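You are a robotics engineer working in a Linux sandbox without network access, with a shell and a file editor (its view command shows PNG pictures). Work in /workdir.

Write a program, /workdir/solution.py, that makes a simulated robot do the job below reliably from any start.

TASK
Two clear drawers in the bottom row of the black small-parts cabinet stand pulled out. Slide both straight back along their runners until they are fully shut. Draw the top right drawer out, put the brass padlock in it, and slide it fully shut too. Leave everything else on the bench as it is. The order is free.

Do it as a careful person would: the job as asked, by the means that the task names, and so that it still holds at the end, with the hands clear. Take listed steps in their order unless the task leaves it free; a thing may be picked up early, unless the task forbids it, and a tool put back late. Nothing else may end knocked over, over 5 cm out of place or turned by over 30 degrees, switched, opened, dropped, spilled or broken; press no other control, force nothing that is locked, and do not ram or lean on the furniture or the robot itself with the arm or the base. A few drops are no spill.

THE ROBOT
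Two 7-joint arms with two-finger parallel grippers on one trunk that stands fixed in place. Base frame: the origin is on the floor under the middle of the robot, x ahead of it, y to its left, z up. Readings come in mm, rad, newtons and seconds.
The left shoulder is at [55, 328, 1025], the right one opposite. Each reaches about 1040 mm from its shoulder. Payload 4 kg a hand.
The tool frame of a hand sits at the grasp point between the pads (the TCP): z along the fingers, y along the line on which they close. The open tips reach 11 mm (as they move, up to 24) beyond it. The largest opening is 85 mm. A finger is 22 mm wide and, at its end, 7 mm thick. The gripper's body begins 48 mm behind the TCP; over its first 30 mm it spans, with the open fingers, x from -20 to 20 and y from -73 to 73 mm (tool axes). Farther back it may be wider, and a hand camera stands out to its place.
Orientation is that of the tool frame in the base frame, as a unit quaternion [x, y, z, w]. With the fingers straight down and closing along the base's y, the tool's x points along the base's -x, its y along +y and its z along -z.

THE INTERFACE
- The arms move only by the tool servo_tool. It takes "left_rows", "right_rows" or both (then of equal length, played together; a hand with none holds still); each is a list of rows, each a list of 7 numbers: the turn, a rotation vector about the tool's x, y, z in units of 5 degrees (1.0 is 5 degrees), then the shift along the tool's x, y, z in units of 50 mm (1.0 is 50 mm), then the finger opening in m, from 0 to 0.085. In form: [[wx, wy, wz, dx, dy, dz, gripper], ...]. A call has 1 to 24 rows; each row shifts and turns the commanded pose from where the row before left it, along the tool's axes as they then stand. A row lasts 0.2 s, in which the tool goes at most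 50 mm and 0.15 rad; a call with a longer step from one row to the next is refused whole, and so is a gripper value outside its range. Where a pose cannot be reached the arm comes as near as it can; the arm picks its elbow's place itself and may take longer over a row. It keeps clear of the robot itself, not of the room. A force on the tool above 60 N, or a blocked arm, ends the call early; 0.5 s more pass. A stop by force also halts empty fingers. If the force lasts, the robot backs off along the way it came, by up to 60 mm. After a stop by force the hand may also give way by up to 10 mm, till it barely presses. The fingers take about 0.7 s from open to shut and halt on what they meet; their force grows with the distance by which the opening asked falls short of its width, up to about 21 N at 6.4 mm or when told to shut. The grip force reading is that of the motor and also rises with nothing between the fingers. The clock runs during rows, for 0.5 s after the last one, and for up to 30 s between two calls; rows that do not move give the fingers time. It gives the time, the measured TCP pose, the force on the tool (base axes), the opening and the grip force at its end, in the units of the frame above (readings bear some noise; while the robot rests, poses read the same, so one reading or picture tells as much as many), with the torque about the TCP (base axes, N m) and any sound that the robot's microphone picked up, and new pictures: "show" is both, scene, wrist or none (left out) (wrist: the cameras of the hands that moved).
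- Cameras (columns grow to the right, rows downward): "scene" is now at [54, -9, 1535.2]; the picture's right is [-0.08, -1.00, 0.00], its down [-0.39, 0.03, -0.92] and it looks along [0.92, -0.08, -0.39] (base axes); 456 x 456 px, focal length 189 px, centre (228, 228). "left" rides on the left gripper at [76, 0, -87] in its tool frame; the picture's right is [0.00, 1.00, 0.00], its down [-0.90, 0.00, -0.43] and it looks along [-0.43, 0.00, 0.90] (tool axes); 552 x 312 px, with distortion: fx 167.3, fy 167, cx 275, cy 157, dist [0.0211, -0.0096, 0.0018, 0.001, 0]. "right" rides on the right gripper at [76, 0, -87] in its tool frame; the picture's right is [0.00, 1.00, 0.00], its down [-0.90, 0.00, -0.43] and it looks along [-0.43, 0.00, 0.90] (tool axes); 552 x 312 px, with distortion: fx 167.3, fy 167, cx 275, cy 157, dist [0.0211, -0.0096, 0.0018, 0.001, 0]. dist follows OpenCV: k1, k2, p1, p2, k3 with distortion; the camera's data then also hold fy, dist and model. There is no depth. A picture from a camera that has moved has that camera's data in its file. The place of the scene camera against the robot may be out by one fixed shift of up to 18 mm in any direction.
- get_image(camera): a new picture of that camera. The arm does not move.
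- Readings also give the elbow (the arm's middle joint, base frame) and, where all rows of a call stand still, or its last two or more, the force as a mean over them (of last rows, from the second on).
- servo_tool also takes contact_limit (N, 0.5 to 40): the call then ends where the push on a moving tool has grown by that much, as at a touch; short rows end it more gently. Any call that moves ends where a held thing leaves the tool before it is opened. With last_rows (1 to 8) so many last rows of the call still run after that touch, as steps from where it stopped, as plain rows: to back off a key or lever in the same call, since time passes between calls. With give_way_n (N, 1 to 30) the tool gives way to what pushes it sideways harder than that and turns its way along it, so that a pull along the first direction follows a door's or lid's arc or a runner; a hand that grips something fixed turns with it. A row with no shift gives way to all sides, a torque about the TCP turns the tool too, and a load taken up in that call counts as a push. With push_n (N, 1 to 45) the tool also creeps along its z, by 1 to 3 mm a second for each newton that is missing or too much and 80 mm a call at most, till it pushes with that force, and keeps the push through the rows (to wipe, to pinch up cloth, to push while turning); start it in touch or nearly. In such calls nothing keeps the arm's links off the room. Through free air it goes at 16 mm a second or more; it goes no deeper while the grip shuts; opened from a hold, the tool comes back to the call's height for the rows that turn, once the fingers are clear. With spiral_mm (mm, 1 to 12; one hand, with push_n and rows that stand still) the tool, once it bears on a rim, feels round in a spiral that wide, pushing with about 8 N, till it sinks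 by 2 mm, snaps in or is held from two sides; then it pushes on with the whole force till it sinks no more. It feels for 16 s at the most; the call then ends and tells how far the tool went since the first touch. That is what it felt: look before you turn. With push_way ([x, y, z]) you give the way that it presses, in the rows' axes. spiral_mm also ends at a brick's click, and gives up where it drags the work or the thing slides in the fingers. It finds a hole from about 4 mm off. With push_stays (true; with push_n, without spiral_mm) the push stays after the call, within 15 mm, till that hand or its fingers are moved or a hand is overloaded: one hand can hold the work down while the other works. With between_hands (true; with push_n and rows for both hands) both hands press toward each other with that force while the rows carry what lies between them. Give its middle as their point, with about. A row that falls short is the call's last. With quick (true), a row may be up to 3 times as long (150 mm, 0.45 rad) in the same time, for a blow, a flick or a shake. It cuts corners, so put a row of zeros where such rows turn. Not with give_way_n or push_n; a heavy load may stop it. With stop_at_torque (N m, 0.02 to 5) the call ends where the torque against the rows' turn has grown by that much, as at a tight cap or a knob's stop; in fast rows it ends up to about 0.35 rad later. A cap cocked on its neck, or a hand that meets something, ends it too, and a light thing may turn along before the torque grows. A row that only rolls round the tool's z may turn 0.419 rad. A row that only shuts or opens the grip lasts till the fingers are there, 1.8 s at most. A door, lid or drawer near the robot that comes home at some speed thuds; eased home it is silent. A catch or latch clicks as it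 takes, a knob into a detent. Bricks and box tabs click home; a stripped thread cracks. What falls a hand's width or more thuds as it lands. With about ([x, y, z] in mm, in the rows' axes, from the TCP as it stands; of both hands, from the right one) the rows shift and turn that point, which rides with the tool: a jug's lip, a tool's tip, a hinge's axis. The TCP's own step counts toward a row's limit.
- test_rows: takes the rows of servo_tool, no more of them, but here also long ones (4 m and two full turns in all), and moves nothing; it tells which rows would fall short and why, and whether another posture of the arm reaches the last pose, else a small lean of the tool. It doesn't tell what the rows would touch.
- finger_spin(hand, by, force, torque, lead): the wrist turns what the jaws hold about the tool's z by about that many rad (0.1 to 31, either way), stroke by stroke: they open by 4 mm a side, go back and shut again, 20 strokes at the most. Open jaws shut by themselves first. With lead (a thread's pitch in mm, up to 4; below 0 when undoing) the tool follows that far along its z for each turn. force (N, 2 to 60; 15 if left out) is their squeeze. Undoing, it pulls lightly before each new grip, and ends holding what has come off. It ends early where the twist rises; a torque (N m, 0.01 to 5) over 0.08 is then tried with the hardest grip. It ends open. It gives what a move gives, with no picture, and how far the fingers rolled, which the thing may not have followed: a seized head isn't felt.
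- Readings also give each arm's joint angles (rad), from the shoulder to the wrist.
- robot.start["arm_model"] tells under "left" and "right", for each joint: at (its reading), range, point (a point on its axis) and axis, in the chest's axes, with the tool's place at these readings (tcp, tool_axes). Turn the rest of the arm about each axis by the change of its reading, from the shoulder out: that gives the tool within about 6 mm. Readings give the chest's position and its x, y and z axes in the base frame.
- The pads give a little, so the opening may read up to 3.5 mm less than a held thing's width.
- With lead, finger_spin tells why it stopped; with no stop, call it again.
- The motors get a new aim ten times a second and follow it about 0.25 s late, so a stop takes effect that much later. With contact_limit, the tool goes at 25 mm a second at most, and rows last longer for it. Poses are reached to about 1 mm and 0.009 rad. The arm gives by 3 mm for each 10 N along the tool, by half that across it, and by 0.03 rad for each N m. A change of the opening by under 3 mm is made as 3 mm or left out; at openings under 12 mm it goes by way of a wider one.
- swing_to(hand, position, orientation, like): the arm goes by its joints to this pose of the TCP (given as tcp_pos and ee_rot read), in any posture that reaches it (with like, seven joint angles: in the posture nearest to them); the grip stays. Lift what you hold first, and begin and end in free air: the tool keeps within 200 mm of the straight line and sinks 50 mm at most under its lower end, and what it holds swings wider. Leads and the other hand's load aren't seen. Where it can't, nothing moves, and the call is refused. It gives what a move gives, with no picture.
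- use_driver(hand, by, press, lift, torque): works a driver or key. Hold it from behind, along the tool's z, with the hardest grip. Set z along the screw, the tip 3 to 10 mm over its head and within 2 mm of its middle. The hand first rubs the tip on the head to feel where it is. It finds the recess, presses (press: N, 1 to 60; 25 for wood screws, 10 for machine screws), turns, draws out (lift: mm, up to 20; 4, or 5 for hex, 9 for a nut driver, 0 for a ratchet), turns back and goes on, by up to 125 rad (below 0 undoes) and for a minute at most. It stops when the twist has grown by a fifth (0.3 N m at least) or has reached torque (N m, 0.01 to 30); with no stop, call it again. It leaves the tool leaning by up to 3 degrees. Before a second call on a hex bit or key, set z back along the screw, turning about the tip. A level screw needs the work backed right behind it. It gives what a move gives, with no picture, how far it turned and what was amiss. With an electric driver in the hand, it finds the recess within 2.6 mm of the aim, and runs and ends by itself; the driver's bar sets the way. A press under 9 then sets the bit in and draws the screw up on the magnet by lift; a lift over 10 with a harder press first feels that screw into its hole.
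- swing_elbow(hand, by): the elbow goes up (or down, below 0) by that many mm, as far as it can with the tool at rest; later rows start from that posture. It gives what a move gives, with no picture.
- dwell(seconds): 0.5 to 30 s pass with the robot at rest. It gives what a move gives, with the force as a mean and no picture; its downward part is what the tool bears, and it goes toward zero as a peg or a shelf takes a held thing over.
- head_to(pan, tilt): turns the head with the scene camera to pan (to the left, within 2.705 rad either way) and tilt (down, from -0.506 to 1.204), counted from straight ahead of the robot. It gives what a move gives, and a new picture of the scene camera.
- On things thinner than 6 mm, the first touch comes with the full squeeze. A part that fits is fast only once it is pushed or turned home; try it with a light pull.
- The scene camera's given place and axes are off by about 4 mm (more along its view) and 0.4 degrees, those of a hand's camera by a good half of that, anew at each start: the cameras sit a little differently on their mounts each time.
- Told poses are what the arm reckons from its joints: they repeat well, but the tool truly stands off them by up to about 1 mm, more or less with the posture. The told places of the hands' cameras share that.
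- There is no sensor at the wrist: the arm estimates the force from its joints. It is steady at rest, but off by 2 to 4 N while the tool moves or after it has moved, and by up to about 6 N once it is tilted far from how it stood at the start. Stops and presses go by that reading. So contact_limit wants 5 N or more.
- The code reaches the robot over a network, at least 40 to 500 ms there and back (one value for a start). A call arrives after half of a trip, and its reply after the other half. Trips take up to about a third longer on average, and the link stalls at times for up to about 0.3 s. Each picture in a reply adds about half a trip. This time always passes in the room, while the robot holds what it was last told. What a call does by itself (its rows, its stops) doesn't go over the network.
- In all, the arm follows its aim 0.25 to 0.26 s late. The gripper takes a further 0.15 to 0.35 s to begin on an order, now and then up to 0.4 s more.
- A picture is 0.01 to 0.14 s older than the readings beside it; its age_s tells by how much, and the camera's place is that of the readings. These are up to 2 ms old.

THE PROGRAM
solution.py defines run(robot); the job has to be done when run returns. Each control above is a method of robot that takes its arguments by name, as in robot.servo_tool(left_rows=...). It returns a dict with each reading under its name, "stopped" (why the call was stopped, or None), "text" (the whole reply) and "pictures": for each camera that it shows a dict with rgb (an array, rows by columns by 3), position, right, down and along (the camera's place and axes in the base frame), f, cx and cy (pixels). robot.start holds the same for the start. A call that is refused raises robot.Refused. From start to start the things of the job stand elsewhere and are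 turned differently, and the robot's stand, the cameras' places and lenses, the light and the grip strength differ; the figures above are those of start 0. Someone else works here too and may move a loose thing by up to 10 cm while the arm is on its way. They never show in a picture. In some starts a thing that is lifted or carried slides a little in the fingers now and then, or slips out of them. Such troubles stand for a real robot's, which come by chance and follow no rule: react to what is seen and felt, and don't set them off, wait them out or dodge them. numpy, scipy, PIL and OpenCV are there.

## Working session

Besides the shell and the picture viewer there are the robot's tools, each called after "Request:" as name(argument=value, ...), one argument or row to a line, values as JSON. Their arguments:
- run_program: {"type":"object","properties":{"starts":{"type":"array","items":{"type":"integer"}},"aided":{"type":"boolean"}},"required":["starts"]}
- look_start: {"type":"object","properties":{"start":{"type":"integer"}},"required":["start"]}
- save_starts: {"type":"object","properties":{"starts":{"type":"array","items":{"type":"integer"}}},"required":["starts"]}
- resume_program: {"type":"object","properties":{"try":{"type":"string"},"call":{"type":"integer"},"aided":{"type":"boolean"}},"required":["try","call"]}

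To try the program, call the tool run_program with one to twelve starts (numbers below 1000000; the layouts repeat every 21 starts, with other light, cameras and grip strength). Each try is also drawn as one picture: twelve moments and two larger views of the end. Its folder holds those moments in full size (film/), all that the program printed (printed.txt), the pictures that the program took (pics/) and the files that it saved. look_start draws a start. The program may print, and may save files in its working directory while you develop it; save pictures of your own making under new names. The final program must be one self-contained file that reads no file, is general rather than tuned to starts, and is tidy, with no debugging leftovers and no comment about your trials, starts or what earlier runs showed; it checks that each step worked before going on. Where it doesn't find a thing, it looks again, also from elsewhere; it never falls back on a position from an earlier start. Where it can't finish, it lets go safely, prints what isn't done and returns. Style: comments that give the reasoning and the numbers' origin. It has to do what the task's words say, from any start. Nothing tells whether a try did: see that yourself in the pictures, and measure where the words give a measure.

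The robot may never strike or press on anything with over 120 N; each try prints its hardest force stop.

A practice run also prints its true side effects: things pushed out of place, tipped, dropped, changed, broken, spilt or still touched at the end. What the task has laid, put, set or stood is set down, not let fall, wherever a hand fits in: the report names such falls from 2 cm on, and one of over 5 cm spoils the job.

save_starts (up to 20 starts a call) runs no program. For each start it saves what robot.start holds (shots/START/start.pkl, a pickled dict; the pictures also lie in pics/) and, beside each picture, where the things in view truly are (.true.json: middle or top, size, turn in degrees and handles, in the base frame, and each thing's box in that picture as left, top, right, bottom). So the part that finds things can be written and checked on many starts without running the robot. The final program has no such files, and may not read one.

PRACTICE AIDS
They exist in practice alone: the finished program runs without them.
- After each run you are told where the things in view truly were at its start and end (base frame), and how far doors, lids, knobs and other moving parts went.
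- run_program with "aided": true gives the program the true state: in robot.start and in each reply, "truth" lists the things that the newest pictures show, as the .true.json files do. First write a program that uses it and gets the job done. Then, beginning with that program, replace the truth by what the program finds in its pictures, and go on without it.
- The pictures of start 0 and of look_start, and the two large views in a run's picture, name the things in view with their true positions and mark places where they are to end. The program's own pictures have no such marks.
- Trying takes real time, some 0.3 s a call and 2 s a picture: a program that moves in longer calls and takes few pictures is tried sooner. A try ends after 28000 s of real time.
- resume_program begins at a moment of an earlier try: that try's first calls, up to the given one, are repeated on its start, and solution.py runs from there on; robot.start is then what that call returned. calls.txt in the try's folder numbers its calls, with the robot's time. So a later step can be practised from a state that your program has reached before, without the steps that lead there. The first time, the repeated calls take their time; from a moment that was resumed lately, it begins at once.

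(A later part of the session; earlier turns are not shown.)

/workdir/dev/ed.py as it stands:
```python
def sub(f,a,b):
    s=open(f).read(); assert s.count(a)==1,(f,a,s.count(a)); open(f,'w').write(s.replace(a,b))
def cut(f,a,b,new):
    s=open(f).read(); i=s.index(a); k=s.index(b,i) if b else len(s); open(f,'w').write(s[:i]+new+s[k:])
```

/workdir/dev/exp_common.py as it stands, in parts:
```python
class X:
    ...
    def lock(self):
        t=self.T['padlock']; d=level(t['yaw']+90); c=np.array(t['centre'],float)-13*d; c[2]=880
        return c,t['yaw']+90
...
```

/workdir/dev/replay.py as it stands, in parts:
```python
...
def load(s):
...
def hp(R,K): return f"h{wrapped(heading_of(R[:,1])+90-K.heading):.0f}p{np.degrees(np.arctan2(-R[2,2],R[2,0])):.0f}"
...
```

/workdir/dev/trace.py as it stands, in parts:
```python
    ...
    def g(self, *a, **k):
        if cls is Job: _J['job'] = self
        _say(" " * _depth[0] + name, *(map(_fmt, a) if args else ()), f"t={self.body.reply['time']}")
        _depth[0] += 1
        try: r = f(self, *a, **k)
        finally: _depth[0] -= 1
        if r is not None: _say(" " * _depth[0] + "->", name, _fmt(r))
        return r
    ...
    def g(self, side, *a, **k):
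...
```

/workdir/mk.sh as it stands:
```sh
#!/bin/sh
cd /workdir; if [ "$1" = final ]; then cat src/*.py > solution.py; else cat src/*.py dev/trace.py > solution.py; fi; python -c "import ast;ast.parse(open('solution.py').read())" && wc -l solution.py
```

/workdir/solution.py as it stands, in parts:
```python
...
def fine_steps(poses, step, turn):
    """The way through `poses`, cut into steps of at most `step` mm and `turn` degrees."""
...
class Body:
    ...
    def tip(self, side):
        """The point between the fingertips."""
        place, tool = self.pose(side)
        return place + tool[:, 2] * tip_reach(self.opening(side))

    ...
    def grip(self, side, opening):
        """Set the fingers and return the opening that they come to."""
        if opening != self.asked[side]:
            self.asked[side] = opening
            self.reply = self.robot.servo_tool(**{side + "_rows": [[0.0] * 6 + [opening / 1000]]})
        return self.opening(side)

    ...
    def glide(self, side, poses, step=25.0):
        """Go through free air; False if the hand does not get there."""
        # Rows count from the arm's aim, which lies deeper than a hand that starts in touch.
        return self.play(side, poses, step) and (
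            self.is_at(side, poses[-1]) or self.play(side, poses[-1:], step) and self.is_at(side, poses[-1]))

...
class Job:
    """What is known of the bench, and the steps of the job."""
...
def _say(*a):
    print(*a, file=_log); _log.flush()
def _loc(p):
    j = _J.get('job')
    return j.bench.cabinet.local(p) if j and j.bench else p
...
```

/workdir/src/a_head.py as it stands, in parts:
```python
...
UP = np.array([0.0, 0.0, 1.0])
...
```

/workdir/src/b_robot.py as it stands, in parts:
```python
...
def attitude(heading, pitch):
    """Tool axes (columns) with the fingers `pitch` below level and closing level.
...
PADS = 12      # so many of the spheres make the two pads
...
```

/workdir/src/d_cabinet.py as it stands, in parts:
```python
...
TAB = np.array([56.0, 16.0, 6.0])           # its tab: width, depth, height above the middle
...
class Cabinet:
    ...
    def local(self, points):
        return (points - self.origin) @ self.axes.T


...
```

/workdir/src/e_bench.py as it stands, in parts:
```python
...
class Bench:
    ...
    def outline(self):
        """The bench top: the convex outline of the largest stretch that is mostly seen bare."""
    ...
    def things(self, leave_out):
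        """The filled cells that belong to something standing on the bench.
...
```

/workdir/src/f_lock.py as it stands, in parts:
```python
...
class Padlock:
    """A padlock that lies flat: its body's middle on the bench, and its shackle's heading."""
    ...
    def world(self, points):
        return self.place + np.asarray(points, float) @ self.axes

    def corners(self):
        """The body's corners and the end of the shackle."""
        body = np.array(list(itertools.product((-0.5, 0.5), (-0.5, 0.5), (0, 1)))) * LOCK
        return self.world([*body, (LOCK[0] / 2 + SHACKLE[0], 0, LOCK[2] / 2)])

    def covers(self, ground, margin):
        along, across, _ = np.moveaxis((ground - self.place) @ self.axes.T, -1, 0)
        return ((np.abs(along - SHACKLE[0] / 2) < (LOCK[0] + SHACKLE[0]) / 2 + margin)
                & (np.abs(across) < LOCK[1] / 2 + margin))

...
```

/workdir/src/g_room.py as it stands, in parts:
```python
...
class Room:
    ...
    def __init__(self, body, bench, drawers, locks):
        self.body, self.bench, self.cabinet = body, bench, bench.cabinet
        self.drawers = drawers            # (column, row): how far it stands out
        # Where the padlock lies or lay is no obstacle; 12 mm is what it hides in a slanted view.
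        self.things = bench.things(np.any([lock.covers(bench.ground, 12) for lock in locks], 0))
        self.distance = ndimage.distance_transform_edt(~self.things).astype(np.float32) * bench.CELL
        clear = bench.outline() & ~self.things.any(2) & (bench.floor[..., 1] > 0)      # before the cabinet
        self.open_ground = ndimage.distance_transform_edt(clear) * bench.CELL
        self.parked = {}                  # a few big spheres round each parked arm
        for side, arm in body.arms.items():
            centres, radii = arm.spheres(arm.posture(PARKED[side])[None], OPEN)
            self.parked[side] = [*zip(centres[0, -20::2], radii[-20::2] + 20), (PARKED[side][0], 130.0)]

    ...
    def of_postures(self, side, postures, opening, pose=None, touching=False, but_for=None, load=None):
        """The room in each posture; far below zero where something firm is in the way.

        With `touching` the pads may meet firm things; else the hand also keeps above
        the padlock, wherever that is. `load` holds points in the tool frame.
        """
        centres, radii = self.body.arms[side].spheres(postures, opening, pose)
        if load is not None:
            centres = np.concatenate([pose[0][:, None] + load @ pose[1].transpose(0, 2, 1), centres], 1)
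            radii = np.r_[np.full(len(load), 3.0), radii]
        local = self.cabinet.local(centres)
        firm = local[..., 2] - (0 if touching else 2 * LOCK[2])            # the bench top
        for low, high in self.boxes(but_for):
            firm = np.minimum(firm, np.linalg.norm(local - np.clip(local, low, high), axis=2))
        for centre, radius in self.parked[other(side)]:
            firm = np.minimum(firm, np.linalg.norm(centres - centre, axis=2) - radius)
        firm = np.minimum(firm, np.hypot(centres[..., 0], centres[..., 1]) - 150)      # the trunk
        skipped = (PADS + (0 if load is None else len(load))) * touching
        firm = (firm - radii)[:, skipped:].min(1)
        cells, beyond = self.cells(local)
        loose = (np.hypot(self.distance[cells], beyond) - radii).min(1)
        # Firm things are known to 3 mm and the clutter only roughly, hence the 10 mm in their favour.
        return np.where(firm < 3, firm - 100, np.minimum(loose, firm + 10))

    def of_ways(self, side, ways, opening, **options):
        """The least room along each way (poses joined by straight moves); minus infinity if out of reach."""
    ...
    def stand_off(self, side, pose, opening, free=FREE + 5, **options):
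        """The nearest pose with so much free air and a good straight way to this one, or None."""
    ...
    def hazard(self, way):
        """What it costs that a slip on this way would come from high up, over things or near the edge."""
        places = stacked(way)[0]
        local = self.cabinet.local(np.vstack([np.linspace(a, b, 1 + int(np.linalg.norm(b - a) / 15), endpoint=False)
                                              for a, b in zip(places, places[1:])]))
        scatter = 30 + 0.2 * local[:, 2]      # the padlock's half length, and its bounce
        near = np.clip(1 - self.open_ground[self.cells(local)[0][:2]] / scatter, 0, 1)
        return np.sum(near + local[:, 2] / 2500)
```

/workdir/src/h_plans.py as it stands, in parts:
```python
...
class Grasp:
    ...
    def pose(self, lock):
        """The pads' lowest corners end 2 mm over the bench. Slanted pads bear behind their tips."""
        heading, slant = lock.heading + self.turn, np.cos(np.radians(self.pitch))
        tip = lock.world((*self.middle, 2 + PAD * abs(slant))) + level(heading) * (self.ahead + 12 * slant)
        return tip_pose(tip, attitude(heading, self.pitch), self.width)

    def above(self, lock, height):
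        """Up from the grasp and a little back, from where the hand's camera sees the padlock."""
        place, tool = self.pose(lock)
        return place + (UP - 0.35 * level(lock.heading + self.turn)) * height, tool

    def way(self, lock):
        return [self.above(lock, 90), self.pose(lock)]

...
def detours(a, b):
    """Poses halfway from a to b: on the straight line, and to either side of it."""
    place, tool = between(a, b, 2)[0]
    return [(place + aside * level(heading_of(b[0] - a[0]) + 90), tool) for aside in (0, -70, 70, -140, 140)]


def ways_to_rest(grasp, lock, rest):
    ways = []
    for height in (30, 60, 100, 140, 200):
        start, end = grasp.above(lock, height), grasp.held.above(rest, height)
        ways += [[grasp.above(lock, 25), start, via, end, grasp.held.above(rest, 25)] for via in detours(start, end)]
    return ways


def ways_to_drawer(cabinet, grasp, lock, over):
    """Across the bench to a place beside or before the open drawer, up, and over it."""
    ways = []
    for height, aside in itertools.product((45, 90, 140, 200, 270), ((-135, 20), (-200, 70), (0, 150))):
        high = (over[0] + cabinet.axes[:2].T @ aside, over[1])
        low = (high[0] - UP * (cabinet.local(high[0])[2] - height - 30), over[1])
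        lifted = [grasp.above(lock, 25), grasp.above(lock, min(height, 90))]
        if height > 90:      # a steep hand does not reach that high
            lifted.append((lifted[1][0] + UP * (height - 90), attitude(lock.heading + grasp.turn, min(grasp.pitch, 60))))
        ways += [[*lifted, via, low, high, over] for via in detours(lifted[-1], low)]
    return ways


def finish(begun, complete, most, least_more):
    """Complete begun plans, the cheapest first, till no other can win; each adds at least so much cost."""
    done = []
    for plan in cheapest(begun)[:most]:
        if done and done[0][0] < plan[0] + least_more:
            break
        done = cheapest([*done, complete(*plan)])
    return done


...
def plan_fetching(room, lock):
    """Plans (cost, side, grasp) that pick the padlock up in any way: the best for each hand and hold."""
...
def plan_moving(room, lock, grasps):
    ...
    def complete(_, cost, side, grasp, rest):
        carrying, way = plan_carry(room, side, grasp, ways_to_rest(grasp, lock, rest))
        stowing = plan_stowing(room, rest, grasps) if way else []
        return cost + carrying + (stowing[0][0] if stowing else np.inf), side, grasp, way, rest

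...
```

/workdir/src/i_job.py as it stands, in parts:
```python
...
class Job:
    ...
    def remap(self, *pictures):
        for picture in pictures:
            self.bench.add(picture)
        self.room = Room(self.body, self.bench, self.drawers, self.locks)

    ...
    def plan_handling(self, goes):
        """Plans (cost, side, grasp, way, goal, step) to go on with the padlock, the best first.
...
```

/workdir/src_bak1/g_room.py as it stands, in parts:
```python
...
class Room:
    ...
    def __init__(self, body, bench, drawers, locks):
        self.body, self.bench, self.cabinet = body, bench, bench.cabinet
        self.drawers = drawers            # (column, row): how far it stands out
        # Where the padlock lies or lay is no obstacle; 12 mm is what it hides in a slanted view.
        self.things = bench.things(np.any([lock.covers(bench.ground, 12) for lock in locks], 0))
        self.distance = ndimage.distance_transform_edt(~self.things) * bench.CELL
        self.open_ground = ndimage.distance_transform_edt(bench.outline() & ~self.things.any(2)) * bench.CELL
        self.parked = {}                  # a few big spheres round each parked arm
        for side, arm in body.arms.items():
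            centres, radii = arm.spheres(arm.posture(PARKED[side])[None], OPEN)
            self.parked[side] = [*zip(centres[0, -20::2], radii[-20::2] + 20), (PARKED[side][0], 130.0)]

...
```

View /workdir/view/m.png

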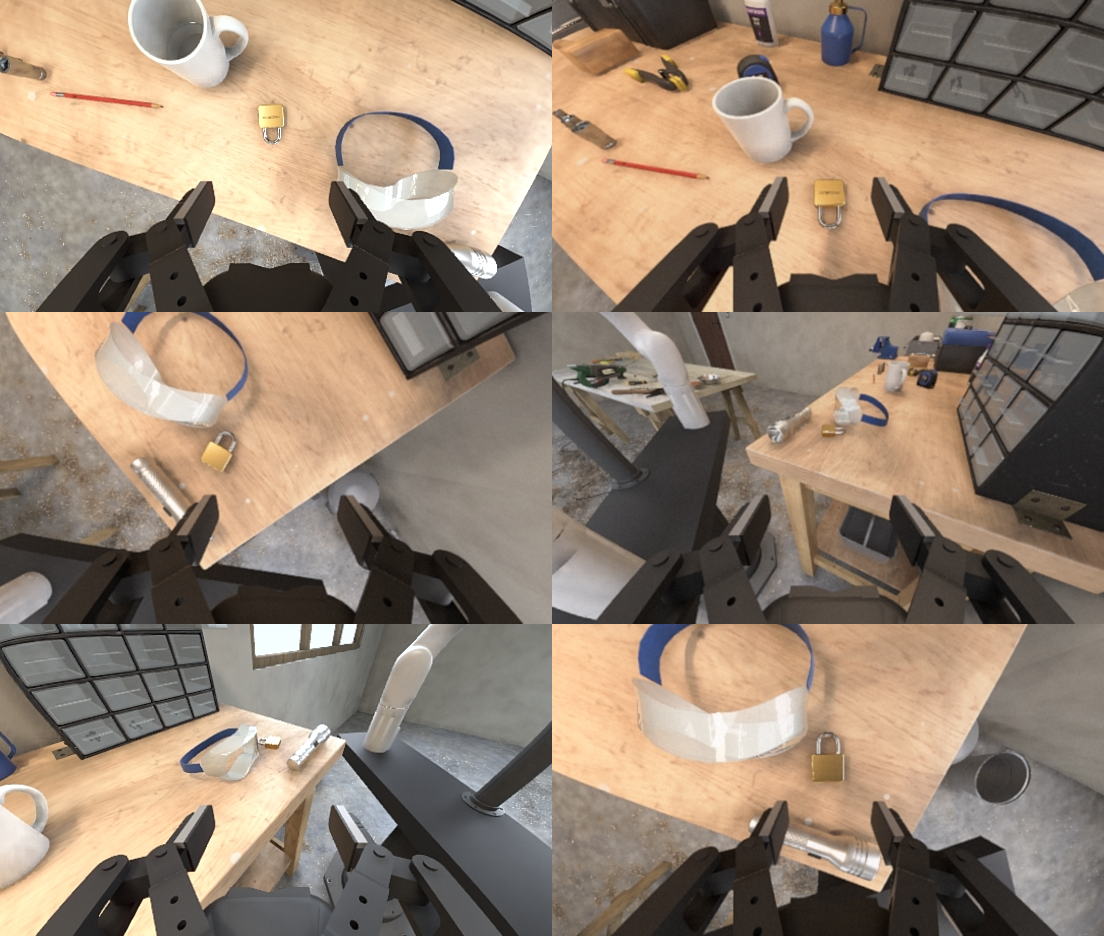

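```bash
cd /workdir/src && cat > /tmp/e4.py <<'EOF'
exec(open('/workdir/dev/ed.py').read())
sub('g_room.py','''        clear = bench.outline() & ~self.things.any(2) & (bench.floor[..., 1] > 0)      # before the cabinet
        self.open_ground = ndimage.distance_transform_edt(clear) * bench.CELL
''','''        self.open_ground = ndimage.distance_transform_edt(bench.outline() & ~self.things.any(2)) * bench.CELL
''')
sub('g_room.py','''            centres = np.concatenate([pose[0][:, None] + load @ pose[1].transpose(0, 2, 1), centres], 1)
            radii = np.r_[np.full(len(load), 3.0), radii]
''','''            centres = np.concatenate([centres, pose[0][:, None] + load @ pose[1].transpose(0, 2, 1)], 1)
            radii = np.r_[radii, np.full(len(load), 3.0)]
''')
sub('g_room.py','''        skipped = (PADS + (0 if load is None else len(load))) * touching
        firm = (firm - radii)[:, skipped:].min(1)
''','''        firm = (firm - radii)[:, PADS * touching:].min(1)
''')
sub('g_room.py','''        scatter = 30 + 0.2 * local[:, 2]      # the padlock's half length, and its bounce
''','''        scatter = 30 + 0.55 * local[:, 2]      # the padlock's half length, and how far it may bounce
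''')
cut('h_plans.py','def ways_to_drawer','def finish','''def ways_to_drawer(cabinet, grasp, lock, over):
    """Across the bench to a place beside or before the open drawer, up, and over it.

    Close to the face is farthest from the clutter, and a flat hand reaches there best.
    """
    ways = []
    for height, aside, tool in itertools.product((45, 90, 140, 200, 270), ((-125, 20), (-200, 30), (0, 150)),
                                                 (over[1], attitude(cabinet.heading, 30))):
        high = (over[0] + cabinet.axes[:2].T @ aside, tool)
        low = (high[0] - UP * (cabinet.local(high[0])[2] - height - 30), tool)
        lifted = [grasp.above(lock, 25), grasp.above(lock, min(height, 90))]
        if height > 90:      # a steep hand does not reach that high
            lifted.append((lifted[1][0] + UP * (height - 90), attitude(lock.heading + grasp.turn, min(grasp.pitch, 60))))
        ways += [[*lifted, via, low, high, over] for via in detours(lifted[-1], low)]
    return ways


''')
EOF
python /tmp/e4.py; cd ..; cat > dev/r3.py <<'EOF'
exec(open('/workdir/dev/replay.py').read())
def show(j,p,t):
    K=j.bench.cabinet; c,side,g,way,goal,lay=p; lock=j.locks[-1]
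    pr=j.room.of_ways(side,[g.way(lock)],g.opening,touching=True)[0]; cr=j.room.of_ways(side,[way],g.width,touching=True,load=g.load)[0]
    print(f"  {c:.0f} {lay.__name__[4]} {side[0]} ({g.turn:.0f},p{g.pitch}) rooms {pr:.0f},{cr:.0f} hz{j.room.hazard(way):.0f}", ' '.join(f"({K.local(q[0])[0]:.0f},{K.local(q[0])[1]:.0f},{K.local(q[0])[2]:.0f})"+(hp(q[1],K) if i>=len(way)-2 else '') for i,q in enumerate(way))[:150], f"{time.time()-t:.0f}s")
for s in sys.argv[1:]:
    j=load(s); j.drawers[3,3]=125; j.locks=j.locks[:1]; j.remap(); print(s)
    t=time.time(); p=next(j.plan_handling(0),None)
    if p is None: print('  NONE'); continue
    show(j,p,t)
    if p[-1].__name__=='lay_aside':
        j.locks.append(p[4]); j.remap(); t=time.time(); show(j,next(j.plan_handling(1)),t)
EOF
(python dev/r3.py 119 118 104 110 116 109 > /tmp/a.txt & python dev/r3.py 124 115 120 111 112 107 > /tmp/b.txt; wait); cat /tmp/a.txt /tmp/b.txt
```

```text
119
  84 a l (170,p45) rooms -1,3 hz5 (-445,247,51) (-444,248,56) (-334,350,56) (-187,316,56)h25p45 (-188,315,51)h25p45 9s
  16 i r (180,p30) rooms 25,24 hz15 (-184,324,48) (-181,331,68) (-187,121,71) (20,92,75) (20,92,370)h0p30 (145,72,370)h0p65 1s
118
  21 i l (180,p75) rooms 45,24 hz16 (-465,94,52) (-443,94,117) (-211,97,118) (21,100,120) (21,100,364)h0p40 (146,80,364)h0p40 7s
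104
  29 a l (0,p65) rooms 24,32 hz1 (-511,282,52) (-513,283,57) (-365,367,57) (-205,312,57)h-40p65 (-203,310,52)h-40p65 12s
  17 i r (180,p95) rooms 31,23 hz17 (-192,296,51) (-187,291,71) (-131,143,73) (20,99,75) (20,99,365)h0p44 (145,79,365)h0p44 1s
110
  41 i r (180,p85) rooms 8,13 hz25 (-371,292,51) (-371,315,116) (-243,84,118) (21,99,120) (21,99,365)h0p30 (146,79,365)h0p45 17s
116
  48 i l (0,p55) rooms 39,14 hz29 (-423,327,52) (-412,347,117) (-266,102,118) (21,99,120) (21,99,365)h0p30 (146,79,365)h0p44 17s
109
  105 a l (0,p37) rooms -9,6 hz6 (-433,178,49) (-433,190,84) (-398,77,84) (-279,76,84)h45p37 (-288,67,49)h45p37 14s
  17 i r (0,p30) rooms 24,24 hz17 (-285,70,48) (-269,86,113) (-124,89,116) (21,92,120) (21,92,370)h0p30 (146,72,370)h0p65 1s
124
  63 a l (100,p30) rooms 9,16 hz5 (-440,236,46) (-440,238,51) (-326,375,51) (-149,387,51)h-5p30 (-148,386,46)h-5p30 12s
  26 i l (0,p95) rooms 37,18 hz21 (-159,370,51) (-166,369,71) (-130,194,73) (20,99,75) (20,99,365)h0p44 (145,79,365)h0p44 16s
115
  72 a l (80,p55) rooms 17,18 hz7 (-387,322,48) (-381,332,83) (-300,364,83) (-219,396,83)h-5p55 (-218,384,48)h-5p55 8s
  42 i r (180,p30) rooms 21,32 hz39 (-203,372,48) (-180,375,113) (-180,375,163) (-46,237,166) (146,228,170) (146,228,366)h0p48 (146,78,366)h0p48 10s
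120
  96 a l (57,p30) rooms 0,12 hz6 (-523,235,45) (-522,236,50) (-408,435,50) (-187,375,50)h-8p30 (-187,374,45)h-8p30 17s
  30 i l (180,p95) rooms 43,23 hz29 (-190,369,51) (-168,363,116) (-111,237,118) (-55,111,120) (-55,111,361)h0p33 (145,81,361)h0p33 13s
111
  44 a l (0,p55) rooms 30,15 hz7 (-413,287,52) (-412,289,57) (-215,363,57) (-119,176,57)h20p55 (-120,174,52)h20p55 11s
  25 i r (0,p65) rooms 39,16 hz16 (-124,164,52) (-121,171,72) (-82,72,74) (20,99,75) (20,99,365)h0p30 (146,79,365)h0p44 0s
112
  55 a l (180,p55) rooms 29,22 hz12 (-438,341,52) (-416,326,127) (-327,241,127) (-238,156,127)h41p55 (-255,136,52)h41p55 7s
  32 i r (180,p30) rooms 25,16 hz16 (-247,145,48) (-233,163,113) (-123,63,116) (20,100,120) (20,100,363)h0p30 (145,80,363)h0p39 8s
107
  44 a r (90,p45) rooms 20,26 hz7 (-476,210,48) (-465,215,83) (-355,394,83) (-167,304,83)h55p45 (-177,297,48)h55p45 12s
  20 i r (0,p30) rooms 25,22 hz20 (-207,317,48) (-211,323,68) (-133,213,71) (-55,102,75) (-55,102,370)h0p30 (145,72,370)h0p65 1s
```

```bash
cd /workdir/src && cat > /tmp/e5.py <<'EOF'
exec(open('/workdir/dev/ed.py').read())
sub('g_room.py','return np.sum(near + local[:, 2] / 2500)','return np.sum(2 * near ** 2 + local[:, 2] / 2000)')
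EOF
python /tmp/e5.py; cd ..; cat > dev/r6.py <<'EOF'
exec(open('/workdir/dev/r3.py').read().split('for s in sys.argv')[0])
rng=np.random.default_rng(int(sys.argv[1])); n=int(sys.argv[2]); box=eval(sys.argv[3])
for s in sys.argv[4:]:
    j=load(s); j.drawers[3,3]=125; base=list(j.locks); K=j.bench.cabinet; j.remap(); solid=j.room.things.any(2)
    k=0
    while k<n:
        r,o,h=rng.uniform(*box[:2]),rng.uniform(*box[2:]),rng.uniform(-180,180)
        lock=Padlock(K.world(r,o,0),K.heading+h)
        if K.local(lock.corners())[:,1].min()<1 or (lock.covers(j.bench.ground,3)&(solid|~j.bench.outline())).any(): continue
        k+=1; j.locks=base+[lock]; j.remap(); t=time.time(); p=next(j.plan_handling(1),None)
        print(s,f'L({r:.0f},{o:.0f},{h:.0f})',end='')
        if p is None: print('  NONE',len(plan_fetching(j.room,lock))); continue
        c,side,g,way,goal,lay=p
        pr=j.room.of_ways(side,[g.way(lock)],g.opening,touching=True)[0]; cr=j.room.of_ways(side,[way],g.width,touching=True,load=g.load)[0]
        so=j.room.stand_off(side,g.above(lock,90),g.opening)
        print(f"  {c:.0f} {lay.__name__[4]} {side[0]} ({g.turn:.0f},p{g.pitch}) rooms {pr:.0f},{cr:.0f} hz{j.room.hazard(way):.0f} {time.time()-t:.0f}s", '' if so else 'NO STANDOFF',flush=True)
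EOF
(timeout 570 python dev/r6.py 1 7 "(-200,180,20,70)" 119 115 117 > /tmp/a.txt & timeout 570 python dev/r6.py 2 7 "(-200,180,20,70)" 110 107 112 > /tmp/b.txt; wait); cat /tmp/a.txt /tmp/b.txt
```

```text
119 L(-6,68,-128)  41 a l (90,p30) rooms 20,24 hz5 7s 
119 L(-190,58,14)  15 i r (0,p30) rooms 25,23 hz15 1s 
119 L(-75,59,-71)  36 a r (90,p55) rooms 33,32 hz0 11s 
119 L(-123,33,90)  39 a l (-90,p37) rooms 32,13 hz1 14s 
119 L(-93,44,173)  16 i r (180,p30) rooms 25,24 hz15 1s 
119 L(165,56,15)  43 a r (42,p30) rooms 20,14 hz1 9s 
119 L(-95,28,169)  NONE 2
115 L(95,51,150)  46 a r (190,p37) rooms 18,26 hz0 8s 
115 L(-185,46,-15)  84 a r (52,p30) rooms 10,16 hz20 6s 
115 L(-176,52,127)  47 a l (-90,p30) rooms 23,19 hz1 9s 
115 L(25,33,122)  NONE 3
115 L(-6,46,91)  45 a l (-90,p37) rooms 24,22 hz0 8s 
115 L(-144,61,66)  47 a r (-10,p30) rooms 15,21 hz1 6s 
115 L(99,30,109)  NONE 2
117 L(127,64,-10)  43 a l (-42,p30) rooms 19,19 hz0 20s 
117 L(74,62,-79)  36 a l (42,p55) rooms 24,27 hz0 8s 
117 L(-118,52,110)  35 a l (-90,p55) rooms 34,26 hz0 13s 
117 L(140,41,32)  NONE 0
117 L(-191,54,151)  23 i l (180,p65) rooms 19,19 hz15 1s 
117 L(114,64,58)  39 a l (-90,p37) rooms 20,24 hz3 19s 
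117 L(-107,58,-104)  37 a l (90,p55) rooms 38,31 hz0 32s 
110 L(-101,35,113)  NONE 3
110 L(-165,50,82)  41 a r (-90,p55) rooms 27,26 hz0 8s 
110 L(50,48,-126)  43 a r (90,p55) rooms 18,20 hz0 9s 
110 L(-36,53,-28)  24 i r (0,p30) rooms 25,18 hz17 1s 
110 L(41,68,66)  42 a r (-90,p55) rooms 37,26 hz1 8s 
110 L(-51,29,-55)  NONE 2
110 L(-6,65,99)  41 a r (-90,p55) rooms 35,26 hz0 9s 
107 L(-79,66,-10)  16 i r (0,p30) rooms 23,21 hz16 1s 
107 L(-123,64,65)  37 a r (-10,p30) rooms 20,28 hz0 13s 
107 L(123,52,-34)  19 i r (0,p30) rooms 13,19 hz16 0s 
107 L(-4,50,130)  19 i r (180,p30) rooms 15,20 hz16 1s 
107 L(-33,65,41)  17 i r (0,p37) rooms 19,24 hz16 1s 
107 L(115,45,69)  44 a r (-100,p37) rooms 15,19 hz0 6s 
107 L(-71,46,-102)  38 a r (90,p55) rooms 27,22 hz0 14s 
112 L(-27,65,121)  48 a r (-90,p45) rooms 27,21 hz1 10s 
112 L(-54,69,33)  43 i r (0,p37) rooms 12,19 hz17 10s 
112 L(91,40,-109)  NONE 3
112 L(36,45,157)  39 i r (180,p30) rooms 9,20 hz16 11s 
112 L(85,49,42)  57 a r (-52,p37) rooms 17,14 hz0 9s 
112 L(-8,68,-98)  45 a l (90,p55) rooms 34,18 hz1 11s 
112 L(62,48,-165)  47 a l (170,p37) rooms 18,28 hz0 10s 
```

```bash
cd /workdir/src && cat > /tmp/e6.py <<'EOF'
exec(open('/workdir/dev/ed.py').read())
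sub('h_plans.py','''def ways_to_rest(grasp, lock, rest):
    ways = []
''','''def off_the_face(cabinet, lock):
    """Where a padlock at the cabinet's foot is drawn to as it rises, so as not to catch under a tab."""
    short = TAB[1] + 14 - cabinet.local(lock.corners())[:, 1].min()
    return Padlock(lock.place + np.clip(short, 0, 30) * cabinet.axes[1], lock.heading)


def ways_to_rest(cabinet, grasp, lock, rest):
    """Up, across the bench and down to just over another place on it."""
    ways, lock = [], off_the_face(cabinet, lock)
''')
sub('h_plans.py','''    ways = []
    for height, aside, tool in''','''    ways, lock = [], off_the_face(cabinet, lock)
    for height, aside, tool in''')
sub('h_plans.py','ways_to_rest(grasp, lock, rest))','ways_to_rest(room.cabinet, grasp, lock, rest))')
EOF
python /tmp/e6.py; cd ..; (timeout 570 python dev/r6.py 1 9 "(-200,180,18,42)" 119 115 117 > /tmp/a.txt & timeout 570 python dev/r6.py 2 9 "(-200,180,18,42)" 110 107 112 > /tmp/b.txt; wait); cat /tmp/a.txt /tmp/b.txt | cut -c1-70
```

```text
119 L(-6,41,-128)  45 a l (100,p30) rooms 23,25 hz4 8s 
119 L(-75,37,-71)  37 a r (90,p45) rooms 18,17 hz1 9s 
119 L(-123,24,90)  37 a l (-90,p30) rooms 23,19 hz1 8s 
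119 L(-93,30,173)  16 i r (180,p30) rooms 25,24 hz15 1s 
119 L(95,33,150)  16 i r (180,p30) rooms 23,20 hz15 1s 
119 L(-176,33,127)  41 a r (-100,p45) rooms 18,22 hz1 13s 
119 L(-6,30,91)  36 a l (-90,p37) rooms 32,25 hz0 7s 
119 L(-144,38,66)  38 a r (-42,p45) rooms 18,22 hz1 8s 
119 L(74,38,-79)  42 a l (67,p30) rooms 22,20 hz0 8s 
115 L(-118,33,110)  47 a l (-90,p30) rooms 23,18 hz1 9s 
115 L(-191,34,151)  66 a l (-123,p30) rooms 23,17 hz1 6s 
115 L(114,39,58)  54 a l (-80,p30) rooms 14,16 hz0 15s 
115 L(-107,36,-104)  53 a l (113,p37) rooms 32,25 hz1 10s 
115 L(-137,27,-66)  NONE 0
115 L(-160,33,-43)  NONE 0
115 L(130,33,112)  NONE 0
115 L(-70,31,-109)  53 a r (123,p45) rooms 32,22 hz1 11s 
115 L(179,24,-88)  52 a r (113,p30) rooms 23,31 hz0 15s 
117 L(-172,24,95)  37 a l (-90,p45) rooms 24,19 hz0 24s 
117 L(23,38,82)  36 a l (-90,p45) rooms 31,19 hz1 17s 
117 L(169,37,105)  83 a l (-52,p30) rooms -3,14 hz0 20s 
117 L(89,32,150)  17 i l (180,p37) rooms 19,23 hz15 2s 
117 L(62,30,-152)  49 a l (123,p37) rooms 20,15 hz1 31s 
117 L(-8,37,-74)  34 a l (90,p45) rooms 21,21 hz0 15s 
117 L(92,31,-126)  43 a l (100,p30) rooms 18,13 hz1 17s 
117 L(-129,27,-97)  34 a l (90,p45) rooms 26,27 hz0 13s 
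117 L(120,27,171)  NONE 0
110 L(-165,32,82)  44 a r (-90,p45) rooms 31,25 hz0 16s 
110 L(50,31,-126)  48 a r (113,p55) rooms 21,25 hz1 12s 
110 L(41,41,66)  48 a r (-90,p37) rooms 19,21 hz1 7s 
110 L(-6,39,99)  41 a r (-90,p55) rooms 21,26 hz0 6s 
110 L(-123,39,65)  43 a r (-90,p45) rooms 20,25 hz0 11s 
110 L(-4,32,130)  47 a r (-113,p55) rooms 24,29 hz0 6s 
110 L(-33,39,41)  46 a r (-10,p30) rooms 20,16 hz0 9s 
110 L(115,30,69)  52 a r (-90,p30) rooms 12,14 hz0 7s 
110 L(-71,31,-102)  43 a r (90,p45) rooms 25,30 hz0 8s 
107 L(-27,40,121)  38 a r (-90,p45) rooms 18,25 hz0 9s 
107 L(-54,41,33)  17 i r (0,p37) rooms 20,24 hz16 1s 
107 L(91,28,-109)  51 a r (90,p30) rooms 7,14 hz0 11s 
107 L(36,30,157)  17 i r (180,p30) rooms 20,19 hz16 1s 
107 L(-8,41,-98)  38 a r (90,p55) rooms 22,30 hz1 14s 
107 L(62,31,-165)  41 a r (170,p30) rooms 21,15 hz0 16s 
107 L(-87,40,102)  36 a r (-90,p55) rooms 22,30 hz0 15s 
107 L(-195,25,-176)  18 i r (180,p37) rooms 30,21 hz16 2s 
107 L(-120,29,-71)  39 a r (90,p37) rooms 14,20 hz1 10s 
112 L(14,36,-157)  33 i r (180,p30) rooms 14,18 hz17 11s 
112 L(-130,29,61)  52 a l (-42,p37) rooms 19,19 hz1 11s 
112 L(143,39,106)  NONE 0
112 L(-180,41,41)  38 i r (0,p30) rooms 14,28 hz17 8s 
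112 L(-53,29,110)  47 a r (-90,p37) rooms 21,29 hz1 7s 
112 L(113,31,105)  NONE 0
112 L(-46,41,38)  35 i r (0,p30) rooms 17,19 hz17 10s 
112 L(13,35,-111)  53 a l (90,p45) rooms 23,24 hz0 10s 
112 L(-63,35,-149)  31 i r (180,p30) rooms 22,18 hz17 10s 
```

```bash
cd /workdir && cat > dev/stress.py <<'EOF'


# ======== practice only: drop the padlock at random points to exercise the recovery
_carry2 = Job.carry
_drops = [0]
_rng = np.random.default_rng()
def _c2(self, side, grasp, way):
    if _drops[0] >= 7 or len(way) < 6: return _carry2(self, side, grasp, way)
    _drops[0] += 1
    steps = fine_steps(way, 20.0, 5.0)
    k = _rng.integers(len(steps) // 3, len(steps) - 1)
    if self.body.glide(side, way[:1], 10) and self.body.glide(side, steps[1:k + 1], 20):
        self.body.grip(side, grasp.opening)
    _say(f"!DROP{_loc(self.body.tip(side)).round()}".replace('.', '').replace('  ', ' '))
    return False
Job.carry = _c2
EOF
./mk.sh && cat dev/stress.py >> solution.py
```

```text
1556 solution.py
```

Request:
run_program(
  starts=[139,138,131,135],
)

```text
start 139: the program ran to its end; ended at 696 s after 228 calls; force stops 0; side effects: goggles was pushed out of place; padlock was dropped, not set down; picture: runs/021_start139/film.png
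truly, at the start (base frame, mm): bottom left fixings cabinet drawer middle [658.0, 516.0, 909.0], slid to 100.0 (shut 0.0, open 125.0); bottom second fixings cabinet drawer middle [658.0, 419.0, 909.0], slid to 100.0 (shut 0.0, open 125.0); top right fixings cabinet drawer middle [758.0, 225.0, 1128.0], slid to 0.0 (shut 0.0, open 125.0); padlock middle [591.0, 833.0, 887.0], turned -179.0 degrees; top right fixings cabinet drawer inside top [760.0, 225.0, 1111.0], turned -90.0 degrees; pencil middle [292.0, 750.0, 884.0], turned -75.0 degrees; mug middle [412.0, 610.0, 927.0], turned -60.0 degrees; seventeen millimetre socket middle [348.0, 930.0, 902.0], turned 60.0 degrees; tape measure middle [522.0, 730.0, 913.0], turned -40.0 degrees; thirteen millimetre socket middle [348.0, 970.0, 902.0], turned 30.0 degrees; safety goggles middle [419.0, 371.0, 917.0], turned -70.0 degrees
truly, at the end (base frame, mm): bottom left fixings cabinet drawer middle [758.0, 516.0, 909.0], slid to -0.0 (shut 0.0, open 125.0); bottom second fixings cabinet drawer middle [758.0, 419.0, 909.0], slid to -0.0 (shut 0.0, open 125.0); top right fixings cabinet drawer middle [758.0, 225.0, 1128.0], slid to -0.0 (shut 0.0, open 125.0); padlock middle [528.0, 423.0, 887.0], turned 43.0 degrees; top right fixings cabinet drawer inside top [760.0, 225.0, 1111.0], turned -90.0 degrees
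truly, parts that move: bottom left fixings cabinet drawer slides from 0 (shut) to 125 (open) mm: 100 at the start, -0 to 100 on the way, -0 at the end; bottom second fixings cabinet drawer slides from 0 (shut) to 125 (open) mm: 100 at the start, -0 to 100 on the way, -0 at the end; top right fixings cabinet drawer slides from 0 (shut) to 125 (open) mm: 0 at the start, 0 to 124.8 on the way, -0 at the end; top third fixings cabinet drawer slides from 0 (shut) to 125 (open) mm: 0 at the start, 0 to 0 on the way, 0 at the end; top second fixings cabinet drawer slides from 0 (shut) to 125 (open) mm: 0 at the start, 0 to 0 on the way, 0 at the end; second third fixings cabinet drawer slides from 0 (shut) to 125 (open) mm: 0 at the start, 0 to 0 on the way, 0 at the end; second second fixings cabinet drawer slides from 0 (shut) to 125 (open) mm: 0 at the start, 0 to 0 on the way, 0 at the end; third third fixings cabinet drawer slides from 0 (shut) to 125 (open) mm: 0 at the start, 0 to 0 on the way, 0 at the end
Not done - putting the padlock in the top right drawer: the padlock does not stay in the fingers

start 138: the program ran to its end; ended at 634 s after 206 calls; force stops 0; side effects: goggles was pushed out of place; padlock was dropped, not set down; picture: runs/021_start138/film.png
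truly, at the start (base frame, mm): bottom left fixings cabinet drawer middle [658.0, 516.0, 909.0], slid to 100.0 (shut 0.0, open 125.0); bottom second fixings cabinet drawer middle [658.0, 419.0, 909.0], slid to 100.0 (shut 0.0, open 125.0); top right fixings cabinet drawer middle [758.0, 225.0, 1128.0], slid to 0.0 (shut 0.0, open 125.0); padlock middle [451.0, 920.0, 887.0], turned 114.0 degrees; pencil middle [348.0, 804.0, 884.0], turned -75.0 degrees; mug middle [468.0, 664.0, 927.0], turned -60.0 degrees; seventeen millimetre socket middle [348.0, 930.0, 902.0], turned 60.0 degrees; safety goggles middle [419.0, 371.0, 917.0], turned -70.0 degrees; thirteen millimetre socket middle [348.0, 970.0, 902.0], turned 30.0 degrees
truly, at the end (base frame, mm): bottom left fixings cabinet drawer middle [758.0, 516.0, 909.0], slid to -0.0 (shut 0.0, open 125.0); bottom second fixings cabinet drawer middle [758.0, 419.0, 909.0], slid to -0.0 (shut 0.0, open 125.0); top right fixings cabinet drawer middle [758.0, 225.0, 1128.0], slid to -0.0 (shut 0.0, open 125.0); padlock middle [623.0, 382.0, 900.0], turned -129.0 degrees; top right fixings cabinet drawer inside top [760.0, 225.0, 1111.0], turned -90.0 degrees
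truly, parts that move: bottom left fixings cabinet drawer slides from 0 (shut) to 125 (open) mm: 100 at the start, -0 to 100 on the way, -0 at the end; bottom second fixings cabinet drawer slides from 0 (shut) to 125 (open) mm: 100 at the start, -0 to 100 on the way, -0 at the end; top right fixings cabinet drawer slides from 0 (shut) to 125 (open) mm: 0 at the start, 0 to 124.8 on the way, -0 at the end; top third fixings cabinet drawer slides from 0 (shut) to 125 (open) mm: 0 at the start, 0 to 0 on the way, 0 at the end; top second fixings cabinet drawer slides from 0 (shut) to 125 (open) mm: 0 at the start, 0 to 0 on the way, 0 at the end; second second fixings cabinet drawer slides from 0 (shut) to 125 (open) mm: 0 at the start, 0 to 0 on the way, 0 at the end; second third fixings cabinet drawer slides from 0 (shut) to 125 (open) mm: 0 at the start, 0 to 0 on the way, 0 at the end; top left fixings cabinet drawer slides from 0 (shut) to 125 (open) mm: 0 at the start, 0 to 0 on the way, 0 at the end
Not done - putting the padlock in the top right drawer: the padlock is not to be seen

start 131: the program ran to its end; ended at 612 s after 233 calls; force stops 0; side effects: none; picture: runs/021_start131/film.png
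truly, at the start (base frame, mm): bottom left fixings cabinet drawer middle [908.0, -135.0, 909.0], slid to 100.0 (shut 0.0, open 125.0); bottom second fixings cabinet drawer middle [908.0, -232.0, 909.0], slid to 100.0 (shut 0.0, open 125.0); top right fixings cabinet drawer middle [1008.0, -426.0, 1128.0], slid to 0.0 (shut 0.0, open 125.0); padlock middle [638.0, 92.0, 887.0], turned 90.0 degrees; top right fixings cabinet drawer inside top [1010.0, -426.0, 1111.0], turned -90.0 degrees; torch middle [568.0, -420.0, 902.0], turned -85.0 degrees; thirteen millimetre socket middle [598.0, 320.0, 902.0], turned 30.0 degrees; eight millimetre socket middle [598.0, 360.0, 902.0], turned 0.0 degrees; seventeen millimetre socket middle [598.0, 280.0, 902.0], turned 60.0 degrees; safety goggles middle [669.0, -279.0, 917.0], turned -70.0 degrees; pencil middle [535.0, 100.0, 884.0], turned -75.0 degrees; spring clamp middle [726.0, 295.0, 892.0], turned -100.0 degrees; wooden mallet middle [695.0, 620.0, 910.0], turned -88.0 degrees
truly, at the end (base frame, mm): bottom left fixings cabinet drawer middle [1008.0, -135.0, 909.0], slid to -0.0 (shut 0.0, open 125.0); bottom second fixings cabinet drawer middle [1008.0, -232.0, 909.0], slid to -0.0 (shut 0.0, open 125.0); top right fixings cabinet drawer middle [1008.0, -426.0, 1128.0], slid to -0.0 (shut 0.0, open 125.0); padlock middle [783.0, -260.0, 887.0], turned -84.0 degrees; top right fixings cabinet drawer inside top [1010.0, -426.0, 1111.0], turned -90.0 degrees
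truly, parts that move: bottom left fixings cabinet drawer slides from 0 (shut) to 125 (open) mm: 100 at the start, -0 to 100 on the way, -0 at the end; bottom second fixings cabinet drawer slides from 0 (shut) to 125 (open) mm: 100 at the start, -0 to 100 on the way, -0 at the end; top right fixings cabinet drawer slides from 0 (shut) to 125 (open) mm: 0 at the start, 0 to 124.8 on the way, -0 at the end; top second fixings cabinet drawer slides from 0 (shut) to 125 (open) mm: 0 at the start, 0 to 0 on the way, 0 at the end; top third fixings cabinet drawer slides from 0 (shut) to 125 (open) mm: 0 at the start, 0 to 0 on the way, 0 at the end; second second fixings cabinet drawer slides from 0 (shut) to 125 (open) mm: 0 at the start, 0 to 0 on the way, 0 at the end; second third fixings cabinet drawer slides from 0 (shut) to 125 (open) mm: 0 at the start, 0 to 0 on the way, 0 at the end; third second fixings cabinet drawer slides from 0 (shut) to 125 (open) mm: 0 at the start, 0 to 0 on the way, 0 at the end
Not done - putting the padlock in the top right drawer: the padlock does not stay in the fingers

start 135: the program ran to its end; ended at 792 s after 268 calls; force stops 0; side effects: padlock was dropped, not set down; picture: runs/021_start135/film.png
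truly, at the start (base frame, mm): bottom left fixings cabinet drawer middle [830.0, -101.0, 909.0], slid to 100.0 (shut 0.0, open 125.0); bottom second fixings cabinet drawer middle [761.0, -169.0, 909.0], slid to 100.0 (shut 0.0, open 125.0); top right fixings cabinet drawer middle [695.0, -377.0, 1128.0], slid to 0.0 (shut 0.0, open 125.0); padlock middle [947.0, 306.0, 887.0], turned 115.0 degrees; top right fixings cabinet drawer inside top [696.0, -378.0, 1111.0], turned -135.0 degrees; second right fixings cabinet drawer middle [695.0, -377.0, 1055.0], slid to 0.0 (shut 0.0, open 125.0); third right fixings cabinet drawer middle [695.0, -377.0, 982.0], slid to 0.0 (shut 0.0, open 125.0); top third fixings cabinet drawer middle [763.0, -309.0, 1128.0], slid to 0.0 (shut 0.0, open 125.0); second third fixings cabinet drawer middle [763.0, -309.0, 1055.0], slid to 0.0 (shut 0.0, open 125.0); bottom right fixings cabinet drawer middle [695.0, -377.0, 909.0], slid to 0.0 (shut 0.0, open 125.0); third third fixings cabinet drawer middle [763.0, -309.0, 982.0], slid to 0.0 (shut 0.0, open 125.0); folding rule middle [801.0, -278.0, 1197.0], turned -137.0 degrees; bottom third fixings cabinet drawer middle [763.0, -309.0, 909.0], slid to 0.0 (shut 0.0, open 125.0); top second fixings cabinet drawer middle [832.0, -240.0, 1128.0], slid to 0.0 (shut 0.0, open 125.0); second second fixings cabinet drawer middle [832.0, -240.0, 1055.0], slid to 0.0 (shut 0.0, open 125.0); torch middle [388.0, -62.0, 902.0], turned -130.0 degrees
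truly, at the end (base frame, mm): bottom left fixings cabinet drawer middle [900.0, -171.0, 909.0], slid to -0.0 (shut 0.0, open 125.0); bottom second fixings cabinet drawer middle [832.0, -240.0, 909.0], slid to -0.0 (shut 0.0, open 125.0); top right fixings cabinet drawer middle [695.0, -377.0, 1128.0], slid to -0.0 (shut 0.0, open 125.0); padlock middle [689.0, -104.0, 887.0], turned 151.0 degrees; top right fixings cabinet drawer inside top [696.0, -378.0, 1111.0], turned -135.0 degrees
truly, parts that move: bottom left fixings cabinet drawer slides from 0 (shut) to 125 (open) mm: 100 at the start, -0 to 100 on the way, -0 at the end; bottom second fixings cabinet drawer slides from 0 (shut) to 125 (open) mm: 100 at the start, -0 to 100 on the way, -0 at the end; top right fixings cabinet drawer slides from 0 (shut) to 125 (open) mm: 0 at the start, 0 to 124.8 on the way, -0 at the end; second right fixings cabinet drawer slides from 0 (shut) to 125 (open) mm: 0 at the start, 0 to 0 on the way, 0 at the end; third right fixings cabinet drawer slides from 0 (shut) to 125 (open) mm: 0 at the start, 0 to 0 on the way, 0 at the end; top third fixings cabinet drawer slides from 0 (shut) to 125 (open) mm: 0 at the start, 0 to 0 on the way, 0 at the end; second third fixings cabinet drawer slides from 0 (shut) to 125 (open) mm: 0 at the start, 0 to 0 on the way, 0 at the end; bottom right fixings cabinet drawer slides from 0 (shut) to 125 (open) mm: 0 at the start, 0 to 0 on the way, 0 at the end
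Not done - putting the padlock in the top right drawer: the padlock does not stay in the fingers
```

```bash
cd /workdir; sed -i 's/t\[:900\]/t[:3000]/' dev/brief.py; python dev/brief.py 021 | sed 's/!rooms([^)]*)//g; s/ gl0\...//g; s/ drawer / /g'; cat runs/021*/printed.txt
```

```text
021_start131 cab(z878.4,-0.3,0.87) SS see(-372,287,-178:0.64) see(-370,289,180:0.98) pull !plan(43a;18s) pick l(180,p45,o62) rest([-440 300 ],200)  see(-440,301,-160:0.97) !plan(30i;17s) pick r(180,p75,o62) !DROP[-90 111 106] see(-63,156,133:0.79) !plan(32i;11s) pick r(180,p75,o62) SLIP[22.4 81.2 68.7] !DROP[22 81 69] see(-14,93,-175:0.85) !plan(22i;1s) pick r(180,p75,o62) SLIP[-14.4  94.9  29.5] !DROP[-14 95 29] see(-11,103,-179:0.83) !plan(22i;1s) pick r(180,p75,o62) SLIP[-10.6 105.4  27.6] !DROP[-11 105 28] see(-10,109,-178:0.84) !plan(22i;1s) !plan(25i;1s) pick r(180,p65,o62) MISS see(62,114,-176:0.82) !plan(34i;0s) pick r(180,p55,o62) !DROP[ 21 85 179] see(29,110,140:0.84) !plan(25i;1s) pick r(180,p65,o62) !DROP[21 85 82] see(28,135,-171:0.80) !plan(28i;2s) pick r(180,p75,o62) <thud> !DROP[ 20 85 238] see(40,84,176:0.77) !plan(24i;0s) pick r(180,p65,o62)  SLIP[ 37.3  77.7 347.8] <thud> see(-20,139,-173:0.92) shut[3,3] <c>
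021_start135 cab(z878.1,-45.0,0.86) SS see(-527,223,-157:0.71) see(-526,224,-156:0.80) pull !plan(44a;21s) pick l(180,p30,o62) rest([-195 265 ],160)  see(-194,265,160:0.93) !plan(21i;1s) !plan(22i;1s) pick r(180,p37,o62) <thud> !DROP[ 21 76 111] see(29,70,125:0.56) !plan(19i;1s) pick r(180,p45,o62) <thud> !DROP[ 19 76 360] see(95,150,46:0.78) !around(11>11) !plan(79a;15s) pick l(-113,p65,o85) rest([-160 300 ],40)  see(-160,297,40:0.96) !plan(18i;1s) pick l(180,p95,o62) !DROP[-18 102 59] see(-21,121,129:0.79) !plan(23i;1s) pick r(180,p85,o62) <thud> !DROP[ 21 86 218] see(158,141,-96:0.85) !plan(19i;1s) pick r(0,p45,o62) <thud> !DROP[ 21 76 144] see(72,80,-32:0.57) !plan(25i;1s) pick l(0,p30,o62) <thud> !DROP[ 20 87 332] see(24,102,-34:0.58) !plan(20i;1s) pick r(0,p45,o62) <thud> !DROP[100 69 355] NOT-IN see(-43,34,-129:0.48) !plan(79a;18s) pick l(90,p45,o84) rest([-55 125 ],240)  see(-55,126,-120:0.73) shut[3,3] <c>
021_start138 cab(z878.1,-0.2,0.87) SS see(-555,222,-155:0.70) see(-554,223,-156:0.97) pull !plan(40i;24s) pick l(180,p65,o62) <thud> !DROP[ 21 85 219] see(-4,96,-173:0.77) !plan(20i;2s) pick l(180,p45,o62) <thud> !DROP[ 20 85 195] see(28,239,-104:0.81) !plan(50i;25s) pick l(0,p45,o62) !DROP[46 99 59] see(48,90,-16:0.75) !plan(14i;3s) pick l(0,p37,o62) <thud> !DROP[ 21 84 137] see(26,49,2:0.60) !plan(14i;1s) pick l(0,p37,o62) MISS see(-21,81,-2:0.77) !plan(16i;1s) pick l(0,p45,o62) <thud> !DROP[ 21 85 294] see(-14,270,-29:0.25) SEARCH see.. see(-3,39,-75:0.40) see.. see(1,35,-163:0.47) see.. shut[3,3] <c>
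021_start139 cab(z878.7,-0.5,0.85) SS see(-473,94,-88:0.69) see(-475,96,-90:0.92) pull !plan(28i;24s) pick l(180,p55,o62) SLIP[-168.7   84.7   97.7] !DROP[-169  85  98] see(-186,124,-141:0.93) !plan(18i;2s) pick l(180,p95,o62) <thud> !DROP[ 92 75 353] NOT-IN see(-39,159,140:0.35) SEARCH see(-32,168,122:0.81) see(-32,168,121:0.93) !plan(20i;1s) pick l(0,p95,o62) MISS see(-32,168,120:0.94) !plan(20i;2s) !plan(21i;2s) pick l(180,p55,o62) MISS see(-32,164,122:0.83) !plan(9i;1s) !plan(40a;8s) !plan(9i;0s) pick l(180,p95,o62) MISS see(-32,160,126:0.91) !plan(9i;1s) !plan(45a;12s) !plan(9i;0s) pick l(180,p95,o62) MISS see(-34,156,127:0.89) !plan(9i;0s) !plan(50a;8s) !plan(9i;0s) pick l(180,p95,o62) MISS see(-36,154,129:0.87) !plan(9i;1s) !plan(55a;11s) !plan(9i;1s) pick l(180,p95,o62) MISS see(-38,150,134:0.85) !plan(9i;0s) !plan(60a;7s) !plan(9i;0s) pick l(180,p95,o62) MISS see(-40,148,135:0.87) !plan(9i;1s) !plan(65a;11s) !plan(9i;0s) pick l(180,p95,o62) MISS see(-42,146,135:0.89) shut[3,3] <c>
Not done - putting the padlock in the top right drawer: the padlock does not stay in the fingers
Not done - putting the padlock in the top right drawer: the padlock does not stay in the fingers
Not done - putting the padlock in the top right drawer: the padlock is not to be seen
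Not done - putting the padlock in the top right drawer: the padlock does not stay in the fingers
```

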